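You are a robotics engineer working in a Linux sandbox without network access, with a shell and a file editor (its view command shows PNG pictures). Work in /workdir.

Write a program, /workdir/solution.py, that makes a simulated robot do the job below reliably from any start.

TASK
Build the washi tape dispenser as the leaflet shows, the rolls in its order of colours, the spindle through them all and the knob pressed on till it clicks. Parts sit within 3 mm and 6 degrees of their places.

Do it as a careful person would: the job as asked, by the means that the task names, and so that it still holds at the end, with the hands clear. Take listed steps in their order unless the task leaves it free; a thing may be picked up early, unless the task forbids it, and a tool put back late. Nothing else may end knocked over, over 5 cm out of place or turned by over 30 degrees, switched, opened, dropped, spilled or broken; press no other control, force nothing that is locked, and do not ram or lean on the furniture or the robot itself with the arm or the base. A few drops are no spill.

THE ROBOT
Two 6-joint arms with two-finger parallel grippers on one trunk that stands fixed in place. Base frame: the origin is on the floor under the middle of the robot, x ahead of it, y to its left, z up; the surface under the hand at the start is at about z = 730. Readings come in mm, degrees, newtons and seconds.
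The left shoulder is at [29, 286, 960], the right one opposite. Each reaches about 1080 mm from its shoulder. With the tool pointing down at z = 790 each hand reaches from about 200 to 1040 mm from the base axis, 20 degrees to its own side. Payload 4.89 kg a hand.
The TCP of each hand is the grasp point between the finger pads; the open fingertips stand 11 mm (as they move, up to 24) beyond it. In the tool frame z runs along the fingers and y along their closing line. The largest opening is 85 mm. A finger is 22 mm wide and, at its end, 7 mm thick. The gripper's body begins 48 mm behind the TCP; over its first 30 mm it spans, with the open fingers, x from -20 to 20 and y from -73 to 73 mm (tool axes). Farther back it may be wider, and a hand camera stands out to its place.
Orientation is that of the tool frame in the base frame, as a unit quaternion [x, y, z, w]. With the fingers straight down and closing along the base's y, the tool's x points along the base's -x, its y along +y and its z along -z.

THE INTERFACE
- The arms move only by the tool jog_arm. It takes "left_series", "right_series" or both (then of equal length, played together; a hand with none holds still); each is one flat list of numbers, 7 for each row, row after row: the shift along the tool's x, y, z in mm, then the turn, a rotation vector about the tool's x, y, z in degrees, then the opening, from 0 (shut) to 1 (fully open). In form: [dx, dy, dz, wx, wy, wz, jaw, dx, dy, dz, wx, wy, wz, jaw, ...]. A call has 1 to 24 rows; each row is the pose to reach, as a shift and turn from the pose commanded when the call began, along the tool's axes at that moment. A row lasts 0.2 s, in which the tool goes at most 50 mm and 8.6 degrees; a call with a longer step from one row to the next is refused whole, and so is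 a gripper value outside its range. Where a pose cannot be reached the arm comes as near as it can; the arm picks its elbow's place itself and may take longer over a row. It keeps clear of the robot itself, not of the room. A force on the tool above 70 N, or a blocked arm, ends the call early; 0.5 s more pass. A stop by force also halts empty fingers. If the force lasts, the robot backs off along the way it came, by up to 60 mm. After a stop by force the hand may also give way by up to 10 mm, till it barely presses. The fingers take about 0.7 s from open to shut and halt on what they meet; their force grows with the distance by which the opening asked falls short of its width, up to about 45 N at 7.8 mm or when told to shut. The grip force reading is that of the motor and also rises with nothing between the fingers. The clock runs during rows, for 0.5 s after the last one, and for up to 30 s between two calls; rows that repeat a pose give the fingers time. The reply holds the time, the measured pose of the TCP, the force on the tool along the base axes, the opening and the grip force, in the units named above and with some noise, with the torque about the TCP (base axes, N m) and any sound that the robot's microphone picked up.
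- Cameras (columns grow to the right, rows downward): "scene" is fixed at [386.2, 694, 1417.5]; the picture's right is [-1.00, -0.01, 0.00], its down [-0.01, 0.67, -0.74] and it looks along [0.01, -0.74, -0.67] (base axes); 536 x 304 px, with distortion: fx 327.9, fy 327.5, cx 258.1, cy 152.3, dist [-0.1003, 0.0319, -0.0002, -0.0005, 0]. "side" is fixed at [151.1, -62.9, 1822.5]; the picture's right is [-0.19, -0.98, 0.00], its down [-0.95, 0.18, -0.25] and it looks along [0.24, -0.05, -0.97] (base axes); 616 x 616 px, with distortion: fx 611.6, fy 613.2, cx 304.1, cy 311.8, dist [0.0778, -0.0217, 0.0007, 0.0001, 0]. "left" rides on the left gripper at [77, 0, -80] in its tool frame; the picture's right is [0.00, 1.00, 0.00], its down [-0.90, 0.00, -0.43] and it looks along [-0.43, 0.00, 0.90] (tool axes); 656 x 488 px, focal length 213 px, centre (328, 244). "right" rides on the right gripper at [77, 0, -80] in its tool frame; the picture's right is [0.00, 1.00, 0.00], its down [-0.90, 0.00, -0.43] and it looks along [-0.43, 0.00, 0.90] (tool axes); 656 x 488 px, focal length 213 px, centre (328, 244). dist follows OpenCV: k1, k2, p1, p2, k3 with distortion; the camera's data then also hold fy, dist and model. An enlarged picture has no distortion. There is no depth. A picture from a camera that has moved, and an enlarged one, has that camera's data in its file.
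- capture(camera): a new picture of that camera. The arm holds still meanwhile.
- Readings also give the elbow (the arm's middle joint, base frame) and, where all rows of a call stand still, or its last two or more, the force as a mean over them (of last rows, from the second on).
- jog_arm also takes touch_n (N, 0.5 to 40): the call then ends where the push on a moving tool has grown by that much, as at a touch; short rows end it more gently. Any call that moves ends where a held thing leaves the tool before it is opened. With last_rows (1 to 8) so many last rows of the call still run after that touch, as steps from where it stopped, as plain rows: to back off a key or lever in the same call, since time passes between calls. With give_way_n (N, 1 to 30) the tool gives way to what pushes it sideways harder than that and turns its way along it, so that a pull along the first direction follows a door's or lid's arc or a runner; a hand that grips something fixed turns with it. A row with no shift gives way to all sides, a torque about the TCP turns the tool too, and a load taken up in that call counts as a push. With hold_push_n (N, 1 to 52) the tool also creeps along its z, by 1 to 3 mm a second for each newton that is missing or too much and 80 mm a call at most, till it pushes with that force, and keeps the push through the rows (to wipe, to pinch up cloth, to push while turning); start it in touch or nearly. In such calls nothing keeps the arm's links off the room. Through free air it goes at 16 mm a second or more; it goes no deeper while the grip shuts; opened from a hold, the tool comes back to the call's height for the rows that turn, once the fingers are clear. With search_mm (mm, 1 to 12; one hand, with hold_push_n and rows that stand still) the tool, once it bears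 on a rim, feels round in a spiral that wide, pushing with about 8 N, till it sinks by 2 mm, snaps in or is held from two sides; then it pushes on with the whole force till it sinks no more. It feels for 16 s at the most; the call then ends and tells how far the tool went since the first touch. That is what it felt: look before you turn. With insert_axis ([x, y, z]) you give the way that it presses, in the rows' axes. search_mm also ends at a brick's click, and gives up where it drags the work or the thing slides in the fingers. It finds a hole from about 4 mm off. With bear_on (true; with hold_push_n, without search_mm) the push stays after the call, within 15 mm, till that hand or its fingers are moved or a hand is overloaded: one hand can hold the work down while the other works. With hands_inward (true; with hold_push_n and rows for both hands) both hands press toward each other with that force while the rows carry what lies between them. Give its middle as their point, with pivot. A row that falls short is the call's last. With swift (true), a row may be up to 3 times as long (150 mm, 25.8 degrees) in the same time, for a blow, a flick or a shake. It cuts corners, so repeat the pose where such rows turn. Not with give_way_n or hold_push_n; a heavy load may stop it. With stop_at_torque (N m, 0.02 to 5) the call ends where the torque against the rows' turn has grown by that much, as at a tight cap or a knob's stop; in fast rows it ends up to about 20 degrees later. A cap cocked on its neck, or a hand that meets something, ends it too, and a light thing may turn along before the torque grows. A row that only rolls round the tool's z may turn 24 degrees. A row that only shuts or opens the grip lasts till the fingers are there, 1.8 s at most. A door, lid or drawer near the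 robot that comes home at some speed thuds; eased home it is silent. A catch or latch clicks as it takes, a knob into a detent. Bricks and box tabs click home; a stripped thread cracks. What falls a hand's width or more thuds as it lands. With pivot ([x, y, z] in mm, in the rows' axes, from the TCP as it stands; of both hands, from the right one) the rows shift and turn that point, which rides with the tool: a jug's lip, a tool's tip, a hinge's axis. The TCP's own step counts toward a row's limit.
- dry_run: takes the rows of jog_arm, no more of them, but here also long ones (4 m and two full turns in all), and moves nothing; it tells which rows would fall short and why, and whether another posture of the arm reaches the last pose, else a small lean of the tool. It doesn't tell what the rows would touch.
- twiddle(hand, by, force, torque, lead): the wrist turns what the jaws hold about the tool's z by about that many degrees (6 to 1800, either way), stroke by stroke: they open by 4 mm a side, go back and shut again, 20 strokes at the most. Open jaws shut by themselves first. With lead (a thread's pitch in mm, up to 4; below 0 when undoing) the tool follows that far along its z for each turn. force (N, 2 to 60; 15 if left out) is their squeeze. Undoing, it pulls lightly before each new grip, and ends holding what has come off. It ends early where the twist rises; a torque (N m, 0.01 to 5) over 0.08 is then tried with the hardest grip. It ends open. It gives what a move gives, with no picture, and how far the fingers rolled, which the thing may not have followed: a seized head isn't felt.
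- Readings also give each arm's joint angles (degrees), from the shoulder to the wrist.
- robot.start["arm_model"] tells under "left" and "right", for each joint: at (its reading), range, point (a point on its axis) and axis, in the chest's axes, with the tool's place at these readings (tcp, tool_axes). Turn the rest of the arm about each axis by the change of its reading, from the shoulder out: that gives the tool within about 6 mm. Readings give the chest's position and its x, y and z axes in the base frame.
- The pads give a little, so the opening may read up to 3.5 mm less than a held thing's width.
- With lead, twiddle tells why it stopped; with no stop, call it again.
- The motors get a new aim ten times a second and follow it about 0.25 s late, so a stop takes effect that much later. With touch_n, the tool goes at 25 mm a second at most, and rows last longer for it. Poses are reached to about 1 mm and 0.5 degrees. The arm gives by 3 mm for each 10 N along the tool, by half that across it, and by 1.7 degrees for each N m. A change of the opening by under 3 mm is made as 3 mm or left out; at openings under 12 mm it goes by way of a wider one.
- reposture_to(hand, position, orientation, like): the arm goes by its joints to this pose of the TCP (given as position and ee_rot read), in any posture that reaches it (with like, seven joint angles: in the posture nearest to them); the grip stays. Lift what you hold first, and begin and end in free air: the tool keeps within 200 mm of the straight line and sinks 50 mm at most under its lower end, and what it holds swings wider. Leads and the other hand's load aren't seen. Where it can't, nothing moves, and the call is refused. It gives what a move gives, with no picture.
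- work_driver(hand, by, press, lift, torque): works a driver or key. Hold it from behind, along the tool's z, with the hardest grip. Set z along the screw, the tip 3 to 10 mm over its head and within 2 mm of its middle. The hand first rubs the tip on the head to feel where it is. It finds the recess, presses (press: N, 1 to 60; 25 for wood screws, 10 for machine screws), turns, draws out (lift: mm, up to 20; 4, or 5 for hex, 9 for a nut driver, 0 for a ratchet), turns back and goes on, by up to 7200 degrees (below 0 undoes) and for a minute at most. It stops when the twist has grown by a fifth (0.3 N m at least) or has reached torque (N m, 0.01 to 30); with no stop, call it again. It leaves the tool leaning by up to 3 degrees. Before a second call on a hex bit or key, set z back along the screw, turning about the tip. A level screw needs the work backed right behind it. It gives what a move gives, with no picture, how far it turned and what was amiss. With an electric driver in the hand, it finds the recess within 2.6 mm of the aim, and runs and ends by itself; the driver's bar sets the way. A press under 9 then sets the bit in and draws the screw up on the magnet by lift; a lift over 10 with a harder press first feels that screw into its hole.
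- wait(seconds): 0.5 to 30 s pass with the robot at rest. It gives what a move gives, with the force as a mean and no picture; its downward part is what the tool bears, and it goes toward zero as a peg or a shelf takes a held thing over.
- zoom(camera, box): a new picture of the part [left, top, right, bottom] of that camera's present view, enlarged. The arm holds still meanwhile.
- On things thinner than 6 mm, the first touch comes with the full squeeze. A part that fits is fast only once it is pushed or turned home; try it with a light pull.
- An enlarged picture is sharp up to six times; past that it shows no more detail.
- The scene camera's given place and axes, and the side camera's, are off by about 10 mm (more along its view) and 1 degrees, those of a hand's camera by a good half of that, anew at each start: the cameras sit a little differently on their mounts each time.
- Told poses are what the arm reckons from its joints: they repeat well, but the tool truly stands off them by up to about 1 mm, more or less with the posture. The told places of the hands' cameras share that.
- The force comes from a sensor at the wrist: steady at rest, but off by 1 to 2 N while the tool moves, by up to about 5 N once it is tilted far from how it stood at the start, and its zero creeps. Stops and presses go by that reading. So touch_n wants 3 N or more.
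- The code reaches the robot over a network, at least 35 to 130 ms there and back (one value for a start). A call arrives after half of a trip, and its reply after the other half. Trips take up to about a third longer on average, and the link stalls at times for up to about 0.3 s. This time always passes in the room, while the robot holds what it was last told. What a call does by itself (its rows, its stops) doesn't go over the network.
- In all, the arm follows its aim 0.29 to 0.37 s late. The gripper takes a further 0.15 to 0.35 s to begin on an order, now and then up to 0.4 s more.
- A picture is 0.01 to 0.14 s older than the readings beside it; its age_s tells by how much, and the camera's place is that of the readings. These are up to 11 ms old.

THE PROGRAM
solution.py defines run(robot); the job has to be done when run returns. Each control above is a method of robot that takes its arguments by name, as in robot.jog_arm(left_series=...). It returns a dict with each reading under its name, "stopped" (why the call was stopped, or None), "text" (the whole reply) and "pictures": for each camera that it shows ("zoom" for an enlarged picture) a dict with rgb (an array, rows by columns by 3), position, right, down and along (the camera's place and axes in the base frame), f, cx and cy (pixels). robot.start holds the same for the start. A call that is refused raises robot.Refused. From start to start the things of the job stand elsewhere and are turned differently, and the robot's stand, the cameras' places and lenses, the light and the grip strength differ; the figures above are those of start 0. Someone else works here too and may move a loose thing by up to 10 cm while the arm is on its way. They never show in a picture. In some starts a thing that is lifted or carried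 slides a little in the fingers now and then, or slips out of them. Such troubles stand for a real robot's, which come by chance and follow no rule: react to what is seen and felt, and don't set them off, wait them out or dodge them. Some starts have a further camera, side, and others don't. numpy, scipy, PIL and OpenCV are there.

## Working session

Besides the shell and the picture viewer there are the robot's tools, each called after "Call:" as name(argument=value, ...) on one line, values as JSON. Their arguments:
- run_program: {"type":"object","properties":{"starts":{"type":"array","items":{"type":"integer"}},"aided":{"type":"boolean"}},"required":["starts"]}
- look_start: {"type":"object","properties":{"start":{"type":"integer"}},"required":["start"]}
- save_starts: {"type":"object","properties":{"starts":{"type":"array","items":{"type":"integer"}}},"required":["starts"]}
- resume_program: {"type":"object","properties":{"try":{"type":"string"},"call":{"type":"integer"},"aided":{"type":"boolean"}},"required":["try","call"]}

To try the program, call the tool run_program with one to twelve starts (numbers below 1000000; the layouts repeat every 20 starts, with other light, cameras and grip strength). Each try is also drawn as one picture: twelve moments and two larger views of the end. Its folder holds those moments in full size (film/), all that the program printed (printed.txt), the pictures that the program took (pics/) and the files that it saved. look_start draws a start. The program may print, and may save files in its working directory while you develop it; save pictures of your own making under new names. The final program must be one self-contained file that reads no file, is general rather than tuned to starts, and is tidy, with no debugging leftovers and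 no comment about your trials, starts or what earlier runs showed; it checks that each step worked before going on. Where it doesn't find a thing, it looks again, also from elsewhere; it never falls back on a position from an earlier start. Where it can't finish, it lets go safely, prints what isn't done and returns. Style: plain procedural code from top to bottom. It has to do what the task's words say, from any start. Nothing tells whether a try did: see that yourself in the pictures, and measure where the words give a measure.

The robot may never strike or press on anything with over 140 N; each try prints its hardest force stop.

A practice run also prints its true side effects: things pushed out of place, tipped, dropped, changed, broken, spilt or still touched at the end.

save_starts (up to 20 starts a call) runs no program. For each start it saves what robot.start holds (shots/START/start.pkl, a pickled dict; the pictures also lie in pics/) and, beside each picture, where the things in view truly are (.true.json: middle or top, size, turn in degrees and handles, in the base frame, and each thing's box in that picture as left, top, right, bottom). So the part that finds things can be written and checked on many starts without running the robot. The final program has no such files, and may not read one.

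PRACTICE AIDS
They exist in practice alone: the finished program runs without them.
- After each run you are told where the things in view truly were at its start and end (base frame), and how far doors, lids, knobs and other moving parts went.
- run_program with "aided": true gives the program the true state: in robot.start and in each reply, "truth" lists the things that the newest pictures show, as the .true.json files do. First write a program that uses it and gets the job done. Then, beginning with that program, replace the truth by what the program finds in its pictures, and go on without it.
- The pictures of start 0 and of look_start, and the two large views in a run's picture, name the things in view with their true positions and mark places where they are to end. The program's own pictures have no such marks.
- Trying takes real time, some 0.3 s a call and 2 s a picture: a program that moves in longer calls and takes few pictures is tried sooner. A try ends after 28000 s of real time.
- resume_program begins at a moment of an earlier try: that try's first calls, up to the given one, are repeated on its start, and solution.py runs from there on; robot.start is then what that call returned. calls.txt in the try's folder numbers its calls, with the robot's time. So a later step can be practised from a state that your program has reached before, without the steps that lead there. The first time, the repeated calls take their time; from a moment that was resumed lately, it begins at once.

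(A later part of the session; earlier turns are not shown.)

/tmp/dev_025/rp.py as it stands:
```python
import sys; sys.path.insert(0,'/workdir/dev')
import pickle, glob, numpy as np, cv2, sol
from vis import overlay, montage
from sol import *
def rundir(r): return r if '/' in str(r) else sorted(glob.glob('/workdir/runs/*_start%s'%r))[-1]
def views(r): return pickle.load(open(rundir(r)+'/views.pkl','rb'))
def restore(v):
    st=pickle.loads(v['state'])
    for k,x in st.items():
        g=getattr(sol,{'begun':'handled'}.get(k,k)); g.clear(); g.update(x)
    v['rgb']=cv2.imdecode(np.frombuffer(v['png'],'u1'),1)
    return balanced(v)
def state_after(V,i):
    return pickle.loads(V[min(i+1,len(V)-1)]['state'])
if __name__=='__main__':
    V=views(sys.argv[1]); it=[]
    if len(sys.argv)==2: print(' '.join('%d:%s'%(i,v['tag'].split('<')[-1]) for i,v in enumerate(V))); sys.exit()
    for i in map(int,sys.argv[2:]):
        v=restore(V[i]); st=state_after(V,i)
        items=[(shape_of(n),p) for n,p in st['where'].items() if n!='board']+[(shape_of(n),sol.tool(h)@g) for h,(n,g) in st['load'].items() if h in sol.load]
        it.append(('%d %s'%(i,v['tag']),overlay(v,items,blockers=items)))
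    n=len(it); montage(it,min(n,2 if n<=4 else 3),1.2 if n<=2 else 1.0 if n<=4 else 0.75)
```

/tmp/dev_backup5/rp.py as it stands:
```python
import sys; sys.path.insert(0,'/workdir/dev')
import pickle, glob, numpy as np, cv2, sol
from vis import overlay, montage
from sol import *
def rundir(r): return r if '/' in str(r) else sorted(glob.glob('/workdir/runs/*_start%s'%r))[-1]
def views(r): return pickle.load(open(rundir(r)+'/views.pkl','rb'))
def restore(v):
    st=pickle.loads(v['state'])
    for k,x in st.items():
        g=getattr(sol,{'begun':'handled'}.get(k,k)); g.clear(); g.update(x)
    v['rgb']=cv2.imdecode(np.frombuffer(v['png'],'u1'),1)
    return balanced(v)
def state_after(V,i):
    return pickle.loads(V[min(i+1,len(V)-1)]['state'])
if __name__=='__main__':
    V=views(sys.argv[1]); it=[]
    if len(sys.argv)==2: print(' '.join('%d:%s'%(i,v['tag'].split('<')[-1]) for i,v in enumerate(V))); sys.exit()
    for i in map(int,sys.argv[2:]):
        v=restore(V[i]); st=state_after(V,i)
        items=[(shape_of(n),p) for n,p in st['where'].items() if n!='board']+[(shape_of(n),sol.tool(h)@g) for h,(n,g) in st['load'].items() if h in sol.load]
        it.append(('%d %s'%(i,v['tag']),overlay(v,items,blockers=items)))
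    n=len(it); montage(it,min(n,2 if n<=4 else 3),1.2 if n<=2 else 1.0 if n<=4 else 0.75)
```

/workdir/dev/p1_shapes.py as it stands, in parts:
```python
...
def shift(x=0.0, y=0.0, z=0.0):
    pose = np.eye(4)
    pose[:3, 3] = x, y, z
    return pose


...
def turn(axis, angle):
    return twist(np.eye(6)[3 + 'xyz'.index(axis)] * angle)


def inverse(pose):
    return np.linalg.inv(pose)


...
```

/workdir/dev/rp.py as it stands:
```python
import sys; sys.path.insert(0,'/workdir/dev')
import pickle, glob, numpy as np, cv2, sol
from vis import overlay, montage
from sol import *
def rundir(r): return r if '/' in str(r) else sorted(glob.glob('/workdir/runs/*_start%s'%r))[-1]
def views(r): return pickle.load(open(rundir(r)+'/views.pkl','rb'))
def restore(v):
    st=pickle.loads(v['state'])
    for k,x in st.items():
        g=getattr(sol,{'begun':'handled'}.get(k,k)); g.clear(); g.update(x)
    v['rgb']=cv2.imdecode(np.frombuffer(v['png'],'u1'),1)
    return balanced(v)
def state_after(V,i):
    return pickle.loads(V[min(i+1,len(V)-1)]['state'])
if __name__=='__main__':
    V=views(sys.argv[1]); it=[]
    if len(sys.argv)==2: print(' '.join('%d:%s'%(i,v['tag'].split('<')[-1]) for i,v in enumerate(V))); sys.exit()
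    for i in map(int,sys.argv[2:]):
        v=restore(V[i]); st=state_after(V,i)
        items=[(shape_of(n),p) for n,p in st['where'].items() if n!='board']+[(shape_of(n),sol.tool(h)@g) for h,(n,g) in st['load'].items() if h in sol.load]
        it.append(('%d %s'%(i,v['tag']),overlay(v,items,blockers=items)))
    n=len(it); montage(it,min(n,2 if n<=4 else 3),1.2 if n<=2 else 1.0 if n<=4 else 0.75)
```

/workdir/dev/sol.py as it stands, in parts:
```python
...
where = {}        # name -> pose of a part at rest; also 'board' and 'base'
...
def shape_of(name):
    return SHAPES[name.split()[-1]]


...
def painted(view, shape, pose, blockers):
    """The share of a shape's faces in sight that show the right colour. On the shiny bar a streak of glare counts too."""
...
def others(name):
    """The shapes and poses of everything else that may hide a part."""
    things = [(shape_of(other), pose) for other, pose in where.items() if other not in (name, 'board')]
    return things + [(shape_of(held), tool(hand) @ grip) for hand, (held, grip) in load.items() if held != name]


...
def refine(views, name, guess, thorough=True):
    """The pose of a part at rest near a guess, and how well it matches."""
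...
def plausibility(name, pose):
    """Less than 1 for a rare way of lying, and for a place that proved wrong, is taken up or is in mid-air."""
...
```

View /tmp/a.png

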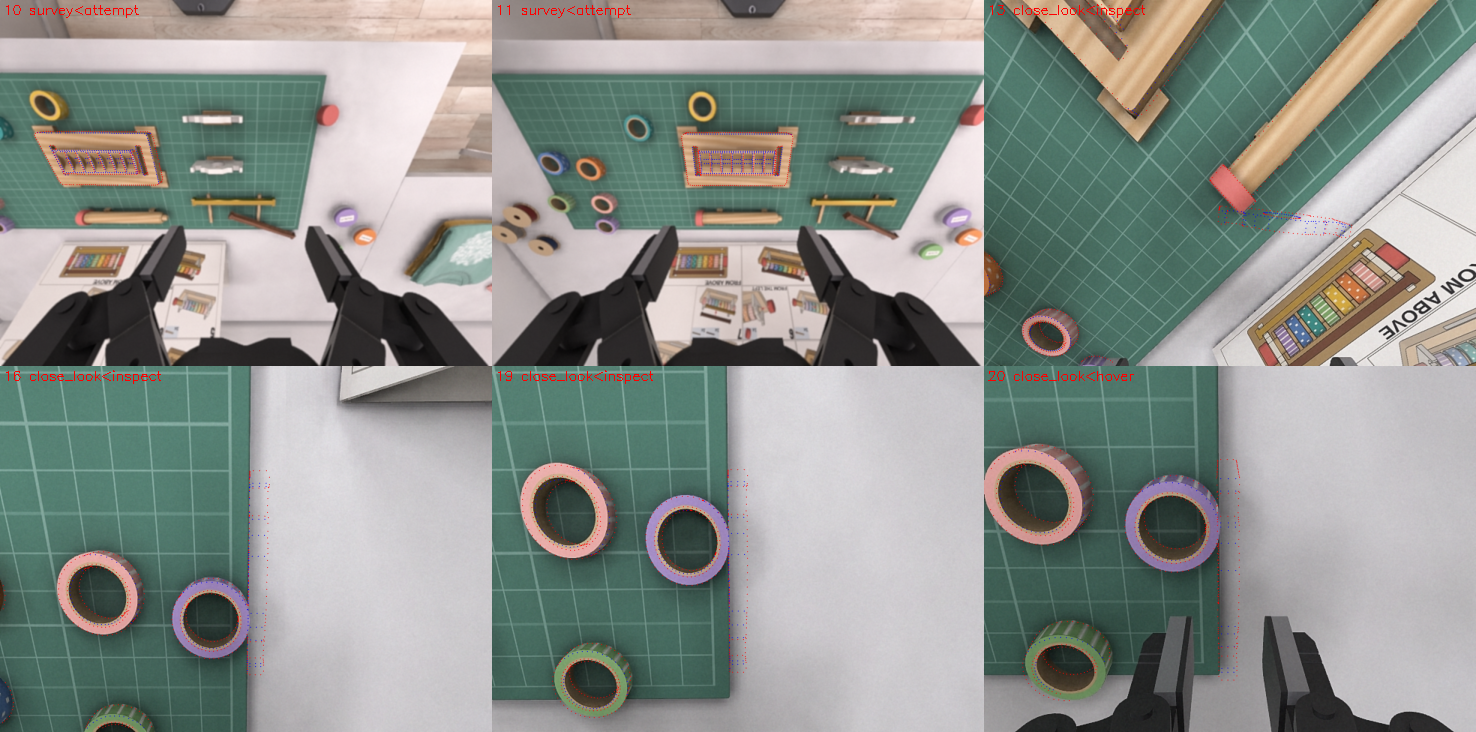

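```bash
cd /workdir; cat > /tmp/h.py <<'E'
import sys; sys.path.insert(0,'/workdir/dev')
from rp import *
for r in sys.argv[1:]:
    V=views(r)
    idx=[i for i,v in enumerate(V) if v['tag'].startswith('survey')]
    st=state_after(V,idx[-1])
    out=[]
    for i in idx[:2]:
        v=restore(V[i])
        for n in ('spindle','rail','bar'):
            if n in st['where']: sol.where[n]=st['where'][n]
        for x in (5,-75):
            g=sol.where['board'] @ shift(x, 220, 33.5) @ turn('z', 90)
            p,s=refine([v],'left cheek',g,False)
            out.append('%.2f*%.2f(p%.2f)'%(s,plausibility('left cheek',p),painted(v,shape_of('left cheek'),p,others('left cheek'))))
    print(r,' '.join(out), [ (inverse(st['where']['board'])@st['where'][n])[:3,3].round().tolist() for n in ('left cheek','right cheek') if n in st['where']])
E
python3 /tmp/h.py runs/026_start* runs/025_start43; cat dev/p1_shapes.py
```

```text
runs/026_start60 0.68*0.60(p0.91) 0.76*0.60(p1.00) 0.67*0.60(p0.89) 0.77*0.60(p0.97) [[-75.0, 220.0, 34.0], [5.0, 220.0, 33.0]]
runs/026_start61 0.60*0.60(p0.90) 0.88*0.60(p1.00) 0.70*0.60(p0.89) 0.81*0.60(p0.97) [[-75.0, 220.0, 33.0], [150.0, 98.0, 33.0]]
runs/026_start62 0.67*0.60(p0.91) 0.84*0.60(p1.00) 0.63*0.60(p0.89) 0.79*0.60(p0.96) [[-75.0, 219.0, 33.0], [4.0, 220.0, 33.0]]
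runs/026_start63 0.62*0.60(p0.92) 0.80*0.60(p1.00) 0.60*0.60(p0.90) 0.74*0.60(p0.97) [[-75.0, 220.0, 34.0], [4.0, 221.0, 33.0]]
runs/026_start64 0.66*0.60(p0.89) 0.92*0.60(p1.00) 0.63*0.60(p0.90) 0.87*0.60(p0.96) [[-75.0, 220.0, 33.0], [5.0, 220.0, 34.0]]
runs/026_start66 0.66*0.60(p0.93) 0.83*0.60(p1.00) 0.73*0.60(p0.93) 0.65*0.60(p0.98) [[-74.0, 220.0, 34.0], [6.0, 220.0, 34.0]]
runs/026_start67 0.63*0.60(p0.87) 0.88*0.60(p1.00) 0.56*0.60(p0.78) 0.82*0.60(p0.98) [[-75.0, 220.0, 34.0], [6.0, 220.0, 33.0]]
runs/026_start69 0.53*0.60(p0.89) 0.83*0.60(p1.00) 0.65*0.60(p0.93) 0.76*0.60(p0.98) [[-75.0, 220.0, 34.0], [5.0, 220.0, 34.0]]
runs/026_start73 0.55*0.60(p0.89) 0.72*0.60(p1.00) 0.65*0.60(p0.92) 0.71*0.60(p0.97) [[144.0, -101.0, 33.0], [168.0, -73.0, 34.0]]
runs/026_start75 0.71*0.60(p0.97) 0.89*0.60(p1.00) 0.61*0.60(p0.90) 0.84*0.60(p0.98) [[-75.0, 220.0, 33.0], [5.0, 220.0, 34.0]]
runs/026_start78 0.70*0.60(p0.90) 0.91*0.60(p1.00) 0.73*0.60(p0.93) 0.86*0.60(p0.97) [[-75.0, 220.0, 33.0], [5.0, 220.0, 34.0]]
runs/026_start79 0.68*0.60(p0.97) 0.81*0.60(p1.00) 0.63*0.60(p0.90) 0.73*0.60(p0.97) [[-75.0, 219.0, 34.0], [5.0, 220.0, 35.0]]
runs/025_start43 0.67*0.60(p0.97) 0.79*0.60(p1.00) 0.69*0.60(p0.94) 0.69*0.60(p0.97) [[162.0, 237.0, 33.0], [-75.0, 220.0, 34.0]]
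"""Builds the washi tape dispenser: cheeks, rolls, spindle, knob, back rail and front bar.

Lengths are mm and angles degrees. A pose is a 4 x 4 matrix in the robot's base frame.
Every part is found in the hand cameras' pictures by fitting a model of its shape.
"""
import itertools

import cv2
import numpy as np
from scipy.ndimage import gaussian_filter1d
from scipy.optimize import least_squares
from scipy.spatial.transform import Rotation

# ---------------------------------------------------------------- poses

UP = np.array([0.0, 0.0, 1.0])


def either_way(*sizes):
    """Each size with both signs."""
    return [sign * size for size in sizes for sign in ((1, -1) if size else (1,))]


def shift(x=0.0, y=0.0, z=0.0):
    pose = np.eye(4)
    pose[:3, 3] = x, y, z
    return pose


def twist(step):
    """The pose for a shift and a rotation vector."""
    pose = shift(*step[:3])
    pose[:3, :3] = Rotation.from_rotvec(step[3:], degrees=True).as_matrix()
    return pose


def untwist(pose):
    return np.r_[pose[:3, 3], Rotation.from_matrix(pose[:3, :3]).as_rotvec(degrees=True)]


def turn(axis, angle):
    return twist(np.eye(6)[3 + 'xyz'.index(axis)] * angle)


def inverse(pose):
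    return np.linalg.inv(pose)


def carry(pose, points):
    return np.asarray(points, float) @ pose[:3, :3].T + pose[:3, 3]


def placed(pose, point):
    """The same orientation at another point."""
    return shift(*(point - pose[:3, 3])) @ pose


def raised(pose, height):
    return shift(z=height) @ pose


def length(vectors):
    return np.linalg.norm(vectors, axis=-1)


def angle_between(a, b):
    return np.degrees(np.arctan2(length(np.cross(a, b)), np.dot(a, b)))


def swing(a, b):
    """The smallest turn that takes direction a to direction b."""
    axis = np.cross(a, b)
    return twist(np.r_[0, 0, 0, axis / max(length(axis), 1e-9) * angle_between(a, b)])


def heading(vector):
    return np.degrees(np.arctan2(vector[1], vector[0]))


def down(yaw=0.0, lean=0.0):
    """Fingers downward. At yaw 0 the camera is on the robot's side; a lean raises the camera."""
    return turn('z', yaw) @ turn('y', 180 + lean)


def tilt_of(pose):
    """How far the fingers are from pointing straight down."""
    return angle_between(pose[:3, 2], -UP)


# ---------------------------------------------------------------- shapes

MAP_SCALE = 4
MAP_BORDER = 25


def ring(radius):
    angles = np.linspace(0, 2 * np.pi, 48, endpoint=False)
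    return radius * np.c_[np.cos(angles), np.sin(angles)]


def box(u0, u1, v0, v1):
    return np.array([(u0, v0), (u1, v0), (u1, v1), (u0, v1)], float)


def mirrored(half):
    """An outline from its right half, listed from the bottom up."""
    return np.vstack([half, np.array(half)[::-1] * [-1, 1]])


def prism(colour, axis, low, high, outline, *holes):
    """An anticlockwise outline with holes, drawn out along an axis, with a map of distances to it."""
    loops = [np.array(outline, float)] + [hole[::-1] for hole in holes]
    origin = loops[0].min(0) - MAP_BORDER
    width, height = ((np.ptp(loops[0], axis=0) + 2 * MAP_BORDER) * MAP_SCALE).astype(int)
    mask = np.zeros((height, width), np.uint8)
    for index, loop in enumerate(loops):
        cv2.fillPoly(mask, [np.round((loop - origin) * MAP_SCALE).astype(np.int32)], int(index == 0))
    distance = cv2.distanceTransform(1 - mask, cv2.DIST_L2, 5) - cv2.distanceTransform(mask, cv2.DIST_L2, 5)
    order = {'x': [1, 2, 0], 'y': [0, 2, 1], 'z': [0, 1, 2]}[axis]
    return dict(colour=colour, order=order, low=low, high=high, loops=loops, origin=origin, map=distance / MAP_SCALE)


def gap(prisms, points):
    """The distance of points from a solid, below zero inside; it is capped far from the solid."""
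    nearest = np.full(points.shape[:-1], float(MAP_BORDER))
    for piece in prisms:
        u, v, w = (points[..., index] for index in piece['order'])
        rows, columns = piece['map'].shape
        across = piece['map'][((v - piece['origin'][1]) * MAP_SCALE + 0.5).clip(0, rows - 1).astype(int),
                              ((u - piece['origin'][0]) * MAP_SCALE + 0.5).clip(0, columns - 1).astype(int)]
        nearest = np.minimum(nearest, np.maximum(across, np.maximum(piece['low'] - w, w - piece['high'])))
    return nearest


def spread(low, high, spacing):
    count = max(1, round((high - low) / spacing))
    return low + (np.arange(count) + 0.5) * (high - low) / count


def solid(spacing, *prisms):
    """A shape made of prisms, with samples on its edges and on its faces.

    An edge sample is a point, the edge's direction and the normals of the two faces that meet there.
    A face sample is a point and its normal. Each sample has the colour of its prism.
    """
    edges, faces, edge_colours, face_colours = [], [], [], []
    for piece in prisms:
        low, high, own_edges, own_faces = piece['low'], piece['high'], [], []
        for loop in piece['loops']:
            sides = np.roll(loop, -1, 0) - loop
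            along = np.c_[sides / length(sides)[:, None], np.zeros(len(loop))]
            outward = np.cross(along, UP)
            for i, corner in enumerate(loop):
                for w in spread(low, high, spacing):
                    own_edges.append([(*corner, w), UP, outward[i - 1], outward[i]])
                for s in spread(0, length(sides[i]), spacing):
                    point = corner + s * along[i, :2]
                    own_edges += [[(*point, low), along[i], outward[i], -UP], [(*point, high), along[i], outward[i], UP]]
                    own_faces += [[(*point, w), outward[i]] for w in spread(low, high, spacing)]
        (u0, v0), (u1, v1) = piece['loops'][0].min(0), piece['loops'][0].max(0)
        for point in itertools.product(spread(u0, u1, spacing), spread(v0, v1, spacing)):
            if piece['map'][tuple(((point - piece['origin']) * MAP_SCALE).astype(int)[::-1])] < -0.6:
                own_faces += [[(*point, low), -UP], [(*point, high), UP]]
        back = np.argsort(piece['order'])
        edges.append(np.array(own_edges)[..., back])
        faces.append(np.array(own_faces).reshape(-1, 2, 3)[..., back])
        edge_colours += [piece['colour']] * len(own_edges)
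        face_colours += [piece['colour']] * len(own_faces)
    edges, faces = np.vstack(edges), np.vstack(faces)
    point, _, first, second = edges.transpose(1, 0, 2)
    bare_edges = gap(prisms, point + 0.6 * (first + second)) > 0
    bare_faces = gap(prisms, faces[:, 0] + 0.8 * faces[:, 1]) > 0
    seam = (gap(prisms, point + 0.7 * (first - second)) < 0) & (np.abs((first * second).sum(1)) < 0.1)
    return dict(prisms=list(prisms), radius=length(point).max(), edges=edges[bare_edges], faces=faces[bare_faces],
                seam=seam[bare_edges], edge_colours=np.array(edge_colours)[bare_edges],
                face_colours=np.array(face_colours)[bare_faces])


def roll_shape(colour):
    return solid(2.5, prism(colour, 'z', -7.5, 7.5, ring(21.5), ring(16.9)),
                 prism('wood', 'z', -7.5, 7.5, ring(16.9), ring(15.4)))


def bar_shape(colour):
    return solid(3, prism(colour, 'z', -6, 6, mirrored([(8, -87.5), (8, -82.5), (5, -82.5), (5, 82.5), (8, 82.5), (8, 87.5)])))


MAT_Z, TABLE_Z = 738.0, 730.0
MAT_CENTRE, MAT_HALF = np.array([20.0, 0.0]), np.array([160.0, 400.0])
AXIS_HEIGHT, SLOT_Y, POCKET_PITCH, NOTCH_X, BAR_HEIGHT = 41.0, 76.5, 19.2, 33.0, 54.0
ROLLS = ('pink', 'orange', 'yellow', 'green', 'teal', 'blue', 'purple')

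SHAPES = {colour: roll_shape(colour) for colour in ROLLS}
SHAPES['rail'], SHAPES['bar'] = bar_shape('brown'), bar_shape('gold')
SHAPES['knob'] = solid(2.5, prism('red', 'z', -8, 8, ring(17)))
SHAPES['spindle'] = solid(4, prism('red', 'z', -91, -77.6, ring(17)), prism('wood', 'z', -77.6, 81.5, ring(12)),
                          prism('wood', 'z', 81.5, 92.6, ring(6)))
CHEEK = mirrored([(26, 0), (28, 2), (28, 10), (44, 10), (44, 50), (39.7, 50), (38.5, 48.8), (38.5, 40), (27.5, 40),
                  (27.5, 48.8), (26.3, 50), (20, 50), (12, 57)]) - [0, 33.5]
SHAPES['cheek'] = solid(3, prism('white', 'y', -4, 4, CHEEK, ring(13)))
SHAPES['base'] = solid(
    4, prism('wood', 'z', 0, 17.2, mirrored([(44, -98), (48.2, -96.2), (50, -92), (50, 92), (48.2, 96.2), (44, 98)]),
             box(-28.5, 28.5, -81, -72), box(-28.5, 28.5, 72, 81)),
    prism('wood', 'y', -68, 68, mirrored([(22.3, 15), (22.3, 28), (19.6, 28), (4.2, 17.2)])),
    *[prism('wood', 'y', y - 1.2, y + 1.2, box(-19, 19, 16, 26.7)) for y in POCKET_PITCH * np.arange(-3.5, 4)])
SHAPES['blocks'] = solid(4, *[
    prism('wood', 'z', 0, 9, (np.array([(51, 74), (59, 74), (59, 108), (25, 108), (25, 100), (51, 100)]) * [x, y])[::x * y])
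    for x in (-1, 1) for y in (-1, 1)])
SHAPES['board'] = solid(4, *SHAPES['base']['prisms'], *SHAPES['blocks']['prisms'])
SHAPES['frame'] = solid(3, *SHAPES['base']['prisms'],
                        *[prism('white', 'y', y - 4, y + 4, CHEEK + [0, AXIS_HEIGHT]) for y in (-SLOT_Y, SLOT_Y)])

FINGER = [prism('black', 'x', -11, 11, [(0, -75), (34, -75), (34, -46), (15, -22), (7, -8), (7, 0), (0, 0)]),
          prism('black', 'x', -20, 20, [(0, -75), (30, -75), (30, -46), (6, -46)])]
PALM = solid(14, prism('black', 'x', -20, 20, box(-73, 73, -78, -42)), prism('black', 'z', -300, -78, box(-45, 45, -45, 45)),
             prism('black', 'y', -22, 22, [(45, -112), (106, -112), (106, -92), (96, -71), (45, -71)]))
FINGER_POINTS = solid(7, *FINGER)['edges'][:, 0]


def tip_reach(width):
    """How far the fingertips stand beyond the TCP at an opening."""
    return np.interp(width, [0, 20, 43, 60, 85], [24, 23.7, 22, 19, 11])


def finger_poses(width):
    return [turn('z', yaw) @ shift(0, width / 2, tip_reach(width)) for yaw in (0, 180)]


def hand_points(width):
    return np.vstack([PALM['edges'][:, 0]] + [carry(pose, FINGER_POINTS) for pose in finger_poses(width)])
```

```bash
cd /workdir; cat dev/p2_motion.py; cat dev/dbg.py; cat dev/build.py
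```

```text
# ---------------------------------------------------------------- what is known

SIDE = {'left': 1, 'right': -1}
OTHER = {'left': 'right', 'right': 'left'}
ORDER = ('left cheek', 'right cheek', *ROLLS, 'spindle', 'knob', 'rail', 'bar')
TIME_LIMIT = 2400.0                         # no new attempt is begun after this time
MOST_TILT = 68.0                            # a hand that leans more brings its wrist too near the table
COMPLIANCE = np.array([0.15, 0.15, 0.3])    # mm that a hand gives for each newton, along the tool's axes

robot = None      # the interface
reading = {}      # the newest readings
aim = {}          # hand -> the pose last commanded
opening = {}      # hand -> the opening last commanded
mount = {}        # hand -> the correction of its camera's place
load = {}         # hand -> (name, pose in the tool frame) of the part that it holds
where = {}        # name -> pose of a part at rest; also 'board' and 'base'
mistaken = []     # names and poses that a second look did not bear out
failed = {}       # name -> tool poses of the grasps that failed on it
unloaded = {}     # hand -> its force reading before it touched anything
handled = set()   # the parts that have been picked up, and so may lie any way up
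heard = set()     # the sounds since the knob was picked up
done = set()      # the parts that have been seen in their places


class Trouble(Exception):
    """A step did not go as planned; the job is taken up again after a new look."""


def kind(name):
    return 'roll' if name in ROLLS else 'rail' if name == 'bar' else name.split()[-1]


def shape_of(name):
    return SHAPES[name.split()[-1]]


def tool(hand):
    pose = shift(*reading[hand + '_position'])
    pose[:3, :3] = Rotation.from_quat(reading[hand + '_ee_rot']).as_matrix()
    return pose


def force(hand):
    return np.array(reading[hand + '_wrist_force'], float)


def on_board(x=0.0, y=0.0, z=0.0):
    return carry(where['board'], [x, y, z])


def seat(name):
    """Where a part belongs."""
    if kind(name) == 'cheek':
        return where['base'] @ shift(0, SLOT_Y * SIDE[name.split()[0]], AXIS_HEIGHT)
    if kind(name) == 'roll':
        return where['base'] @ shift(0, POCKET_PITCH * (3 - ROLLS.index(name)), AXIS_HEIGHT) @ turn('x', 90)
    if kind(name) == 'rail':
        return where['base'] @ shift(NOTCH_X if name == 'rail' else -NOTCH_X, 0, BAR_HEIGHT)
    return where['base'] @ shift(0, {'spindle': -3.5, 'knob': 87.5}[name], AXIS_HEIGHT - 0.5) @ turn('x', -90)


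def near_seat(name, pose):
    """Whether a part is in or close to its place; the spindle may stand out along its axis."""
    offset = (pose - seat(name))[:3, 3] * [1, 0.1 if name == 'spindle' else 1, 1]
    return length(offset) < 12


WALL_Y = -610.0
FIXTURES = (SHAPES['blocks']['prisms']
            + [prism('wood', 'z', 0, 12, box(x - 10, x + 10, 196, 244)) for x in (-75, 5)]
            + [prism('wood', 'z', 0, 12, box(116, 144, y - 5.5, y + 5.5)) for y in (-39.5, 58.5)]
            + [prism('wood', 'z', 0, 7, box(78, 152, y - 3, y + 3)) for y in (195, 295)])


def floor_height(points, margin=1):
    """The height of the mat or the table under points, with the mat taken as wider by a margin."""
    local = carry(inverse(where['board']), points)
    return np.where((np.abs(local[..., :2] - MAT_CENTRE) < MAT_HALF + margin).all(-1), MAT_Z, TABLE_Z)


def fallen(name, pose):
    """The pose in which a part has dropped straight down onto the mat or the table."""
    points = carry(pose, shape_of(name)['edges'][:, 0])
    return raised(pose, (floor_height(points) - points[:, 2]).max())


def clearance(points, ignore=()):
    """For each set of points, the least distance to the leaflet, the wall, the board's fittings and the parts."""
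    local = carry(inverse(where['board']), points)
    x, y, z = local[..., 0], local[..., 1], local[..., 2]
    leaflet = np.maximum.reduce([195 + 0.36 * z - x, np.abs(y) - 275, z - 265])
    room = np.minimum.reduce([leaflet, y - WALL_Y, gap(FIXTURES, local)])
    for name, pose in where.items():
        if name != 'board' and name not in ignore:
            near = length(points - pose[:3, 3]) < shape_of(name)['radius'] + MAP_BORDER
            room[near] = np.minimum(room[near], gap(shape_of(name)['prisms'], carry(inverse(pose), points[near])))
    return room.min(-1)


# ---------------------------------------------------------------- moving


def rows_for(hand, poses):
    """A hand's rows for a path. Past half a turn the rotation vector grows on instead of flipping."""
    rows, turned = [], np.zeros(3)
    for pose in poses:
        step = untwist(inverse(aim[hand]) @ pose)
        turned = min(step[3:], step[3:] * (1 - 360 / max(length(step[3:]), 1)), key=lambda vector: length(vector - turned))
        rows += [*step[:3], *turned, opening[hand] / 85]
    return {hand + '_series': [float(value) for value in rows]}


def play(paths, **options):
    """One call of the arms, with a list of poses for each hand that moves. Tells whether they got to the end."""
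    series = {key: rows for hand in paths for key, rows in rows_for(hand, paths[hand]).items()}
    reading.update(robot.jog_arm(**series, **options))
    heard.update(sound for sound in ('snap', 'click') if sound in reading['text'])
    arrived = not reading['stopped'] and 'out of reach' not in reading['text']
    for hand, poses in paths.items():
        if arrived:
            aim[hand] = poses[-1]
        elif "row's line" in reading['text']:
            way, gone = (poses[-1] - aim[hand])[:3, 3], (tool(hand) - aim[hand])[:3, 3]
            aim[hand] = placed(poses[0], aim[hand][:3, 3] + way * (gone @ way) / (way @ way + 1e-9))
        else:
            aim[hand] = tool(hand)
    for hand in SIDE.keys() - paths.keys():
        if not arrived:
            aim[hand] = placed(aim[hand], tool(hand)[:3, 3])
    for hand, (name, grip) in list(load.items()):
        if reading[hand + '_width'] < opening[hand] + 1.2:
            del load[hand]
            where[name] = fallen(name, tool(hand) @ grip)
            raise Trouble('the %s slipped out of the fingers' % name)
    return arrived


def jog(hand, poses, **options):
    """Follows a path of any length. The rows are relative, so the aim is kept true by the readings."""
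    for first in range(0, len(poses), 20):
        start = aim[hand]
        if not play({hand: poses[first:first + 20]}, **options):
            return False
        far = length((aim[hand] - start)[:3, 3]) > 100
        error = untwist(inverse(aim[hand]) @ tool(hand))
        aim[hand] = aim[hand] @ twist(error * np.repeat([0.9 if far else 0.5, 0.25], 3))
    return True


def between(start, goal, count):
    """Poses from start to goal: the tool's axis swings the short way while the tool spins about it."""
    tilt = untwist(swing(start[:3, 2], goal[:3, 2]))
    spin = untwist(inverse(twist(tilt) @ start) @ goal)[5]
    return [placed(twist(tilt * t) @ start @ turn('z', spin * t), start[:3, 3] * (1 - t) + goal[:3, 3] * t)
            for t in np.arange(1, count + 1) / count]


def line(start, goal, stride=40.0):
    step = untwist(inverse(start) @ goal)
    return between(start, goal, int(max(length(step[:3]) / stride, length(step[3:]) / 7)) + 1)


def move(hand, goal, stride=40.0):
    """Moves straight through free air."""
    if not jog(hand, line(aim[hand], goal, stride)):
        raise Trouble('the %s arm was stopped' % hand)


def feel(hand, goal, touch=4.0, stride=4.0):
    """Moves straight until something is touched. Gives the way that was left."""
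    if jog(hand, line(aim[hand], goal, stride), touch_n=touch):
        return 0.0
    return length(goal[:3, 3] - tool(hand)[:3, 3])


def set_jaws(hand, width):
    opening[hand] = width
    play({hand: [aim[hand]]})
    return reading[hand + '_width']


def wrist_offset(hand, pose):
    """The level vector from the arm's first axis to its wrist."""
    return carry(pose, [0, 0, -242])[:2] - [60, 420 * SIDE[hand]]


def arm_plane(hand, pose):
    """The turn of the upright plane in which the arm bends, and how far out in it the wrist is."""
    offset = wrist_offset(hand, pose)
    radius = max(length(offset), 135)
    return turn('z', heading(offset) + SIDE[hand] * np.degrees(np.arcsin(134 / radius))), np.sqrt(radius ** 2 - 134 ** 2)


def wrist_turn(hand, pose):
    """The angle of the arm's last joint."""
    return heading(np.cross(arm_plane(hand, pose)[0][:3, 1], pose[:3, 2]) @ pose[:3, :3])


def wall_room(hand, pose):
    """How far the end of the forearm stays from the wall."""
    plane, out = arm_plane(hand, pose)
    end = carry(plane, [out - 100 * abs(pose[2, 2]), 0, 0]) + [60, 420 * SIDE[hand], MAT_Z]
    return carry(inverse(where['board']), end)[1] - WALL_Y - 65


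def awkwardness(hand, pose):
    """A cost that grows near the wall, near either shoulder, and near the limits of reach and of the last joint."""
    radius, turned = length(wrist_offset(hand, pose)), abs(wrist_turn(hand, pose))
    excess = [320 - radius, 2 * (280 - radius), radius - 870, 2 * (radius - 910), turned - 120, 5 * (turned - 160),
              2 * (400 - length(wrist_offset(OTHER[hand], pose))), 25 - wall_room(hand, pose)]
    return np.maximum(excess, 0).sum()


def effort(hand, pose):
    return awkwardness(hand, pose) + 0.08 * abs(wrist_turn(hand, pose) - wrist_turn(hand, aim[hand]))


def reachable(hand, poses):
    if max(tilt_of(pose) for pose in poses) > max(MOST_TILT, tilt_of(aim[hand]) + 1):
        return False
    if min(wall_room(hand, pose) for pose in poses) < min(0, wall_room(hand, aim[hand]) - 1):
        return False
    picks = np.unique(np.linspace(0, len(poses) - 1, 24).round().astype(int))
    return 'fall short' not in robot.dry_run(**rows_for(hand, [poses[i] for i in picks]))['text']


def swept_points(hand, poses):
    points = hand_points(max(opening[hand], reading[hand + '_width']))
    if hand in load:
        name, grip = load[hand]
        points = np.vstack([points, carry(grip, shape_of(name)['edges'][::9, 0])])
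    return np.array([carry(pose, points) for pose in poses])


def crossing(hand, start, goal):
    """A level path that keeps away from the arm's own axis and turns the last joint evenly."""
    least = min(330, length(wrist_offset(hand, start)), length(wrist_offset(hand, goal)))
    count = len(line(start, goal))
    while count < 100:
        poses = []
        turns = np.linspace(wrist_turn(hand, start), wrist_turn(hand, goal), count + 1)[1:]
        for pose, turned in zip(between(start, goal, count), turns):
            offset = wrist_offset(hand, pose)
            pose = shift(*offset * max(0, least / length(offset) - 1)) @ pose
            poses.append(pose @ turn('z', wrist_turn(hand, pose) - turned))
        steps = np.array([untwist(inverse(a) @ b) for a, b in zip([start] + poses, poses)])
        if length(steps[:, :3]).max() < 45 and length(steps[:, 3:]).max() < 8.4:
            return poses
        count += 1 + count // 5
    raise Trouble('the %s arm found no smooth way' % hand)


def travel(hand, goal, then=()):
    """Goes up, across and down to a pose, as low as is safe. Where it can't, it stays and says so."""
    start = aim[hand]
    if tilt_of(goal) > MOST_TILT:
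        return False
    for height in max(start[2, 3], goal[2, 3]) + np.array([0, 20, 40, 70, 110, 170, 260]):
        above_start, above_goal = raised(start, height - start[2, 3]), raised(goal, height - goal[2, 3])
        across = crossing(hand, above_start, above_goal)
        points = swept_points(hand, across)
        if points[..., 2].min() > MAT_Z + 24 and clearance(points).min() > 10:
            path = line(start, above_start) * bool(height > start[2, 3] + 1) + across
            path += line(above_goal, goal, 25) * bool(height > goal[2, 3] + 1)
            if not reachable(hand, path + list(then)):
                return False
            if not jog(hand, path):
                raise Trouble('the %s arm was stopped on its way' % hand)
            return True
    return False


def go(hand, goal, then=()):
    if not travel(hand, goal, then):
        raise Trouble('the %s arm found no way' % hand)


def park(hand):
    x, y, _ = on_board(-110, 360 * SIDE[hand])
    rest = shift(max(x, 420), y, 930) @ down()
    if length(aim[hand][:3, 3] - rest[:3, 3]) > 5:
        go(hand, rest)


def make_room(hand):
    if OTHER[hand] not in load:
        park(OTHER[hand])




# ==== development wrapper ====
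import pickle as _pk, traceback as _tb, sys as _sys
_run = run
FAULTS, SEED = {}, 0
TRUTH, VIEWS, EVENTS = {}, [], []
class _Rec:
    def __init__(s, r):
        s.r = r; s.start = r.start; s.Refused = r.Refused; s.log = [('start', {}, s.pack(r.start))]
        s.busy, s.drops, s.rng = False, [], np.random.default_rng(int(abs(sum(r.start['left_position'])) * 10) + SEED)
    def pack(s, rep):
        return {k: v for k, v in rep.items() if k != 'pictures'}
    def __getattr__(s, name):
        def call(**kw):
            keys = [k for k in kw if k.endswith('_series')]
            hand = keys[0][:-7] if name == 'jog_arm' and len(kw) == 1 else None
            if hand in load and len(kw[keys[0]]) >= 21 and not s.busy:
                part = load[hand][0]
                if s.drops.count(part) < 1 and s.rng.random() < FAULTS.get(kind(part), 0):
                    s.busy = True; s.drops.append(part); rows = kw[keys[0]]; jaw = rows[-1]
                    s.jog_arm(**{keys[0]: rows[:7 * s.rng.integers(1, len(rows) // 7 + 1)]})
                    s.jog_arm(**{keys[0]: [0.0] * 6 + [min(1, (reading[hand + '_width'] + 12) / 85)]})
                    rep = s.jog_arm(**{keys[0]: ([0.0] * 6 + [jaw]) * 4}); s.busy = False
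                    print('DROP', part, rep[hand + '_position'], 'c%d' % (len(s.log) - 1))
                    return dict(rep, stopped='dropped')
            try: rep = getattr(s.r, name)(**kw)
            except s.r.Refused as e:
                s.log.append((name, kw, {'refused': str(e)})); raise
            s.log.append((name, kw, s.pack(rep)))
            text = rep.get('text', '')
            if rep.get('time', 0) - s.start['time'] > 1900 or 'the hardest at' in text: raise SystemError('watchdog ' + text[-300:])
            if name == 'jog_arm':
                odd = [l for l in text.split('\n') if not l.startswith(('left_', 'right_', 'time', 'chest')) and 'as much as was asked' not in l and 'joints allow' not in l and 'so far' not in l]
                if odd: print('   >> call', len(s.log) - 1, [l[:150] for l in odd])
            if 'truth' in rep: TRUTH.update({t['name'] + (str(round(t['centre'][0] / 40)) + str(round(t['centre'][1] / 40)) if 'cheek' in t['name'] else ''): t for t in rep['truth']})
            return rep
        return call
def note(tag, name, pose, score):
    key = {'rail': 'wooden back rail', 'bar': 'gold front bar'}.get(name, name.split()[-1])
    T = [t for n, t in TRUTH.items() if (key + ' washi' in n if name in ROLLS else key in n and 'washi' not in n)]
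    e = min((pose[:3, 3] - t['centre'] for t in T), key=length).round(1) if T else ''
    print(' ', tag, name, '%.2f' % score, pose[:3, 3].round(1), 'tilt %.0f' % angle_between(pose[:3, 2], UP), e, 't%.0f v%d c%d' % (reading['time'], len(VIEWS) - 1, len(robot.log) - 1))
np.set_printoptions(suppress=True, linewidth=200)
_photo = photo
def photo(hand, points=None):
    v = _photo(hand, points)
    f = _sys._getframe(1)
    VIEWS.append(dict({k: x for k, x in v.items() if k not in ('image', 'glare', 'burnt', 'likeness', 'rgb')}, png=cv2.imencode('.png', v['rgb'])[1].tobytes(),
                      tag=f.f_code.co_name + '<' + f.f_back.f_code.co_name, call=len(robot.log) - 1,
                      state=_pk.dumps(dict(where=where, load=load, reading={k: x for k, x in reading.items() if k not in ('pictures', 'truth')}, aim=aim, opening=opening, mount=mount, lens=lens, shade=shade, handled=handled, heard=heard, unloaded=unloaded, done=done, failed=failed))))
    return v
class _Tee:
    def __init__(s): s.f = open('trace.txt', 'w')
    def write(s, t): s.f.write(t)
    def flush(s): s.f.flush()
def run(r):
    rec = _Rec(r); out = _sys.stdout; _sys.stdout = _Tee()
    try: _run(rec)
    except Exception: print(_tb.format_exc()[-1500:])
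    _sys.stdout.flush(); _sys.stdout = out
    print(''.join(l for l in open('trace.txt') if not l.startswith((' ', 'cal')))[-900:])
    _pk.dump(VIEWS, open('views.pkl', 'wb'))
    _pk.dump(rec.log, open('log.pkl', 'wb'))
import sys,glob,os
parts=sys.argv[1:] or sorted(glob.glob('/workdir/dev/p[0-9]_*.py'))
s=''.join(open(p).read() for p in parts)
clean=''.join(l for l in s.splitlines(True) if not l.rstrip().endswith('# DBG'))
compile(clean,'s','exec')
full=s+open('/workdir/dev/dbg.py').read()
if os.environ.get('RESUME'):
    import pickle,base64
    S={}
    for item in os.environ['RESUME'].split(','):
        d,i=item.split(':'); v=pickle.load(open('/workdir/runs/'+d+'/views.pkl','rb'))[int(i)]
        S[pickle.loads(v['state'])['reading']['time']]=base64.b64encode(v['state']); print(d,'resume at call',v['call']-1)
    resume='''
import base64
SKIP, STATES = [], %r
def get_bearings():
    globals()['get_bearings'] = _bearings
    for k, x in _pk.loads(base64.b64decode(STATES[min(STATES, key=lambda t: abs(t - reading['time']))])).items():
        if k != 'reading': globals()[k].update(x)
    SKIP.extend(done)
    for h in SIDE: aim[h] = tool(h)
    return True
def survey(): pass
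'''%S
    resume='\n_bearings = get_bearings'+resume
else: resume=''
resume+='\n'+os.environ.get('EXTRA','')+'\n'
open('/workdir/dev/sol.py','w').write(full)
s=clean if os.environ.get('FINAL') else full+resume
open('/workdir/solution.py','w').write(s); compile(s,'s','exec'); print(len(clean.split('\n')),'lines')
```

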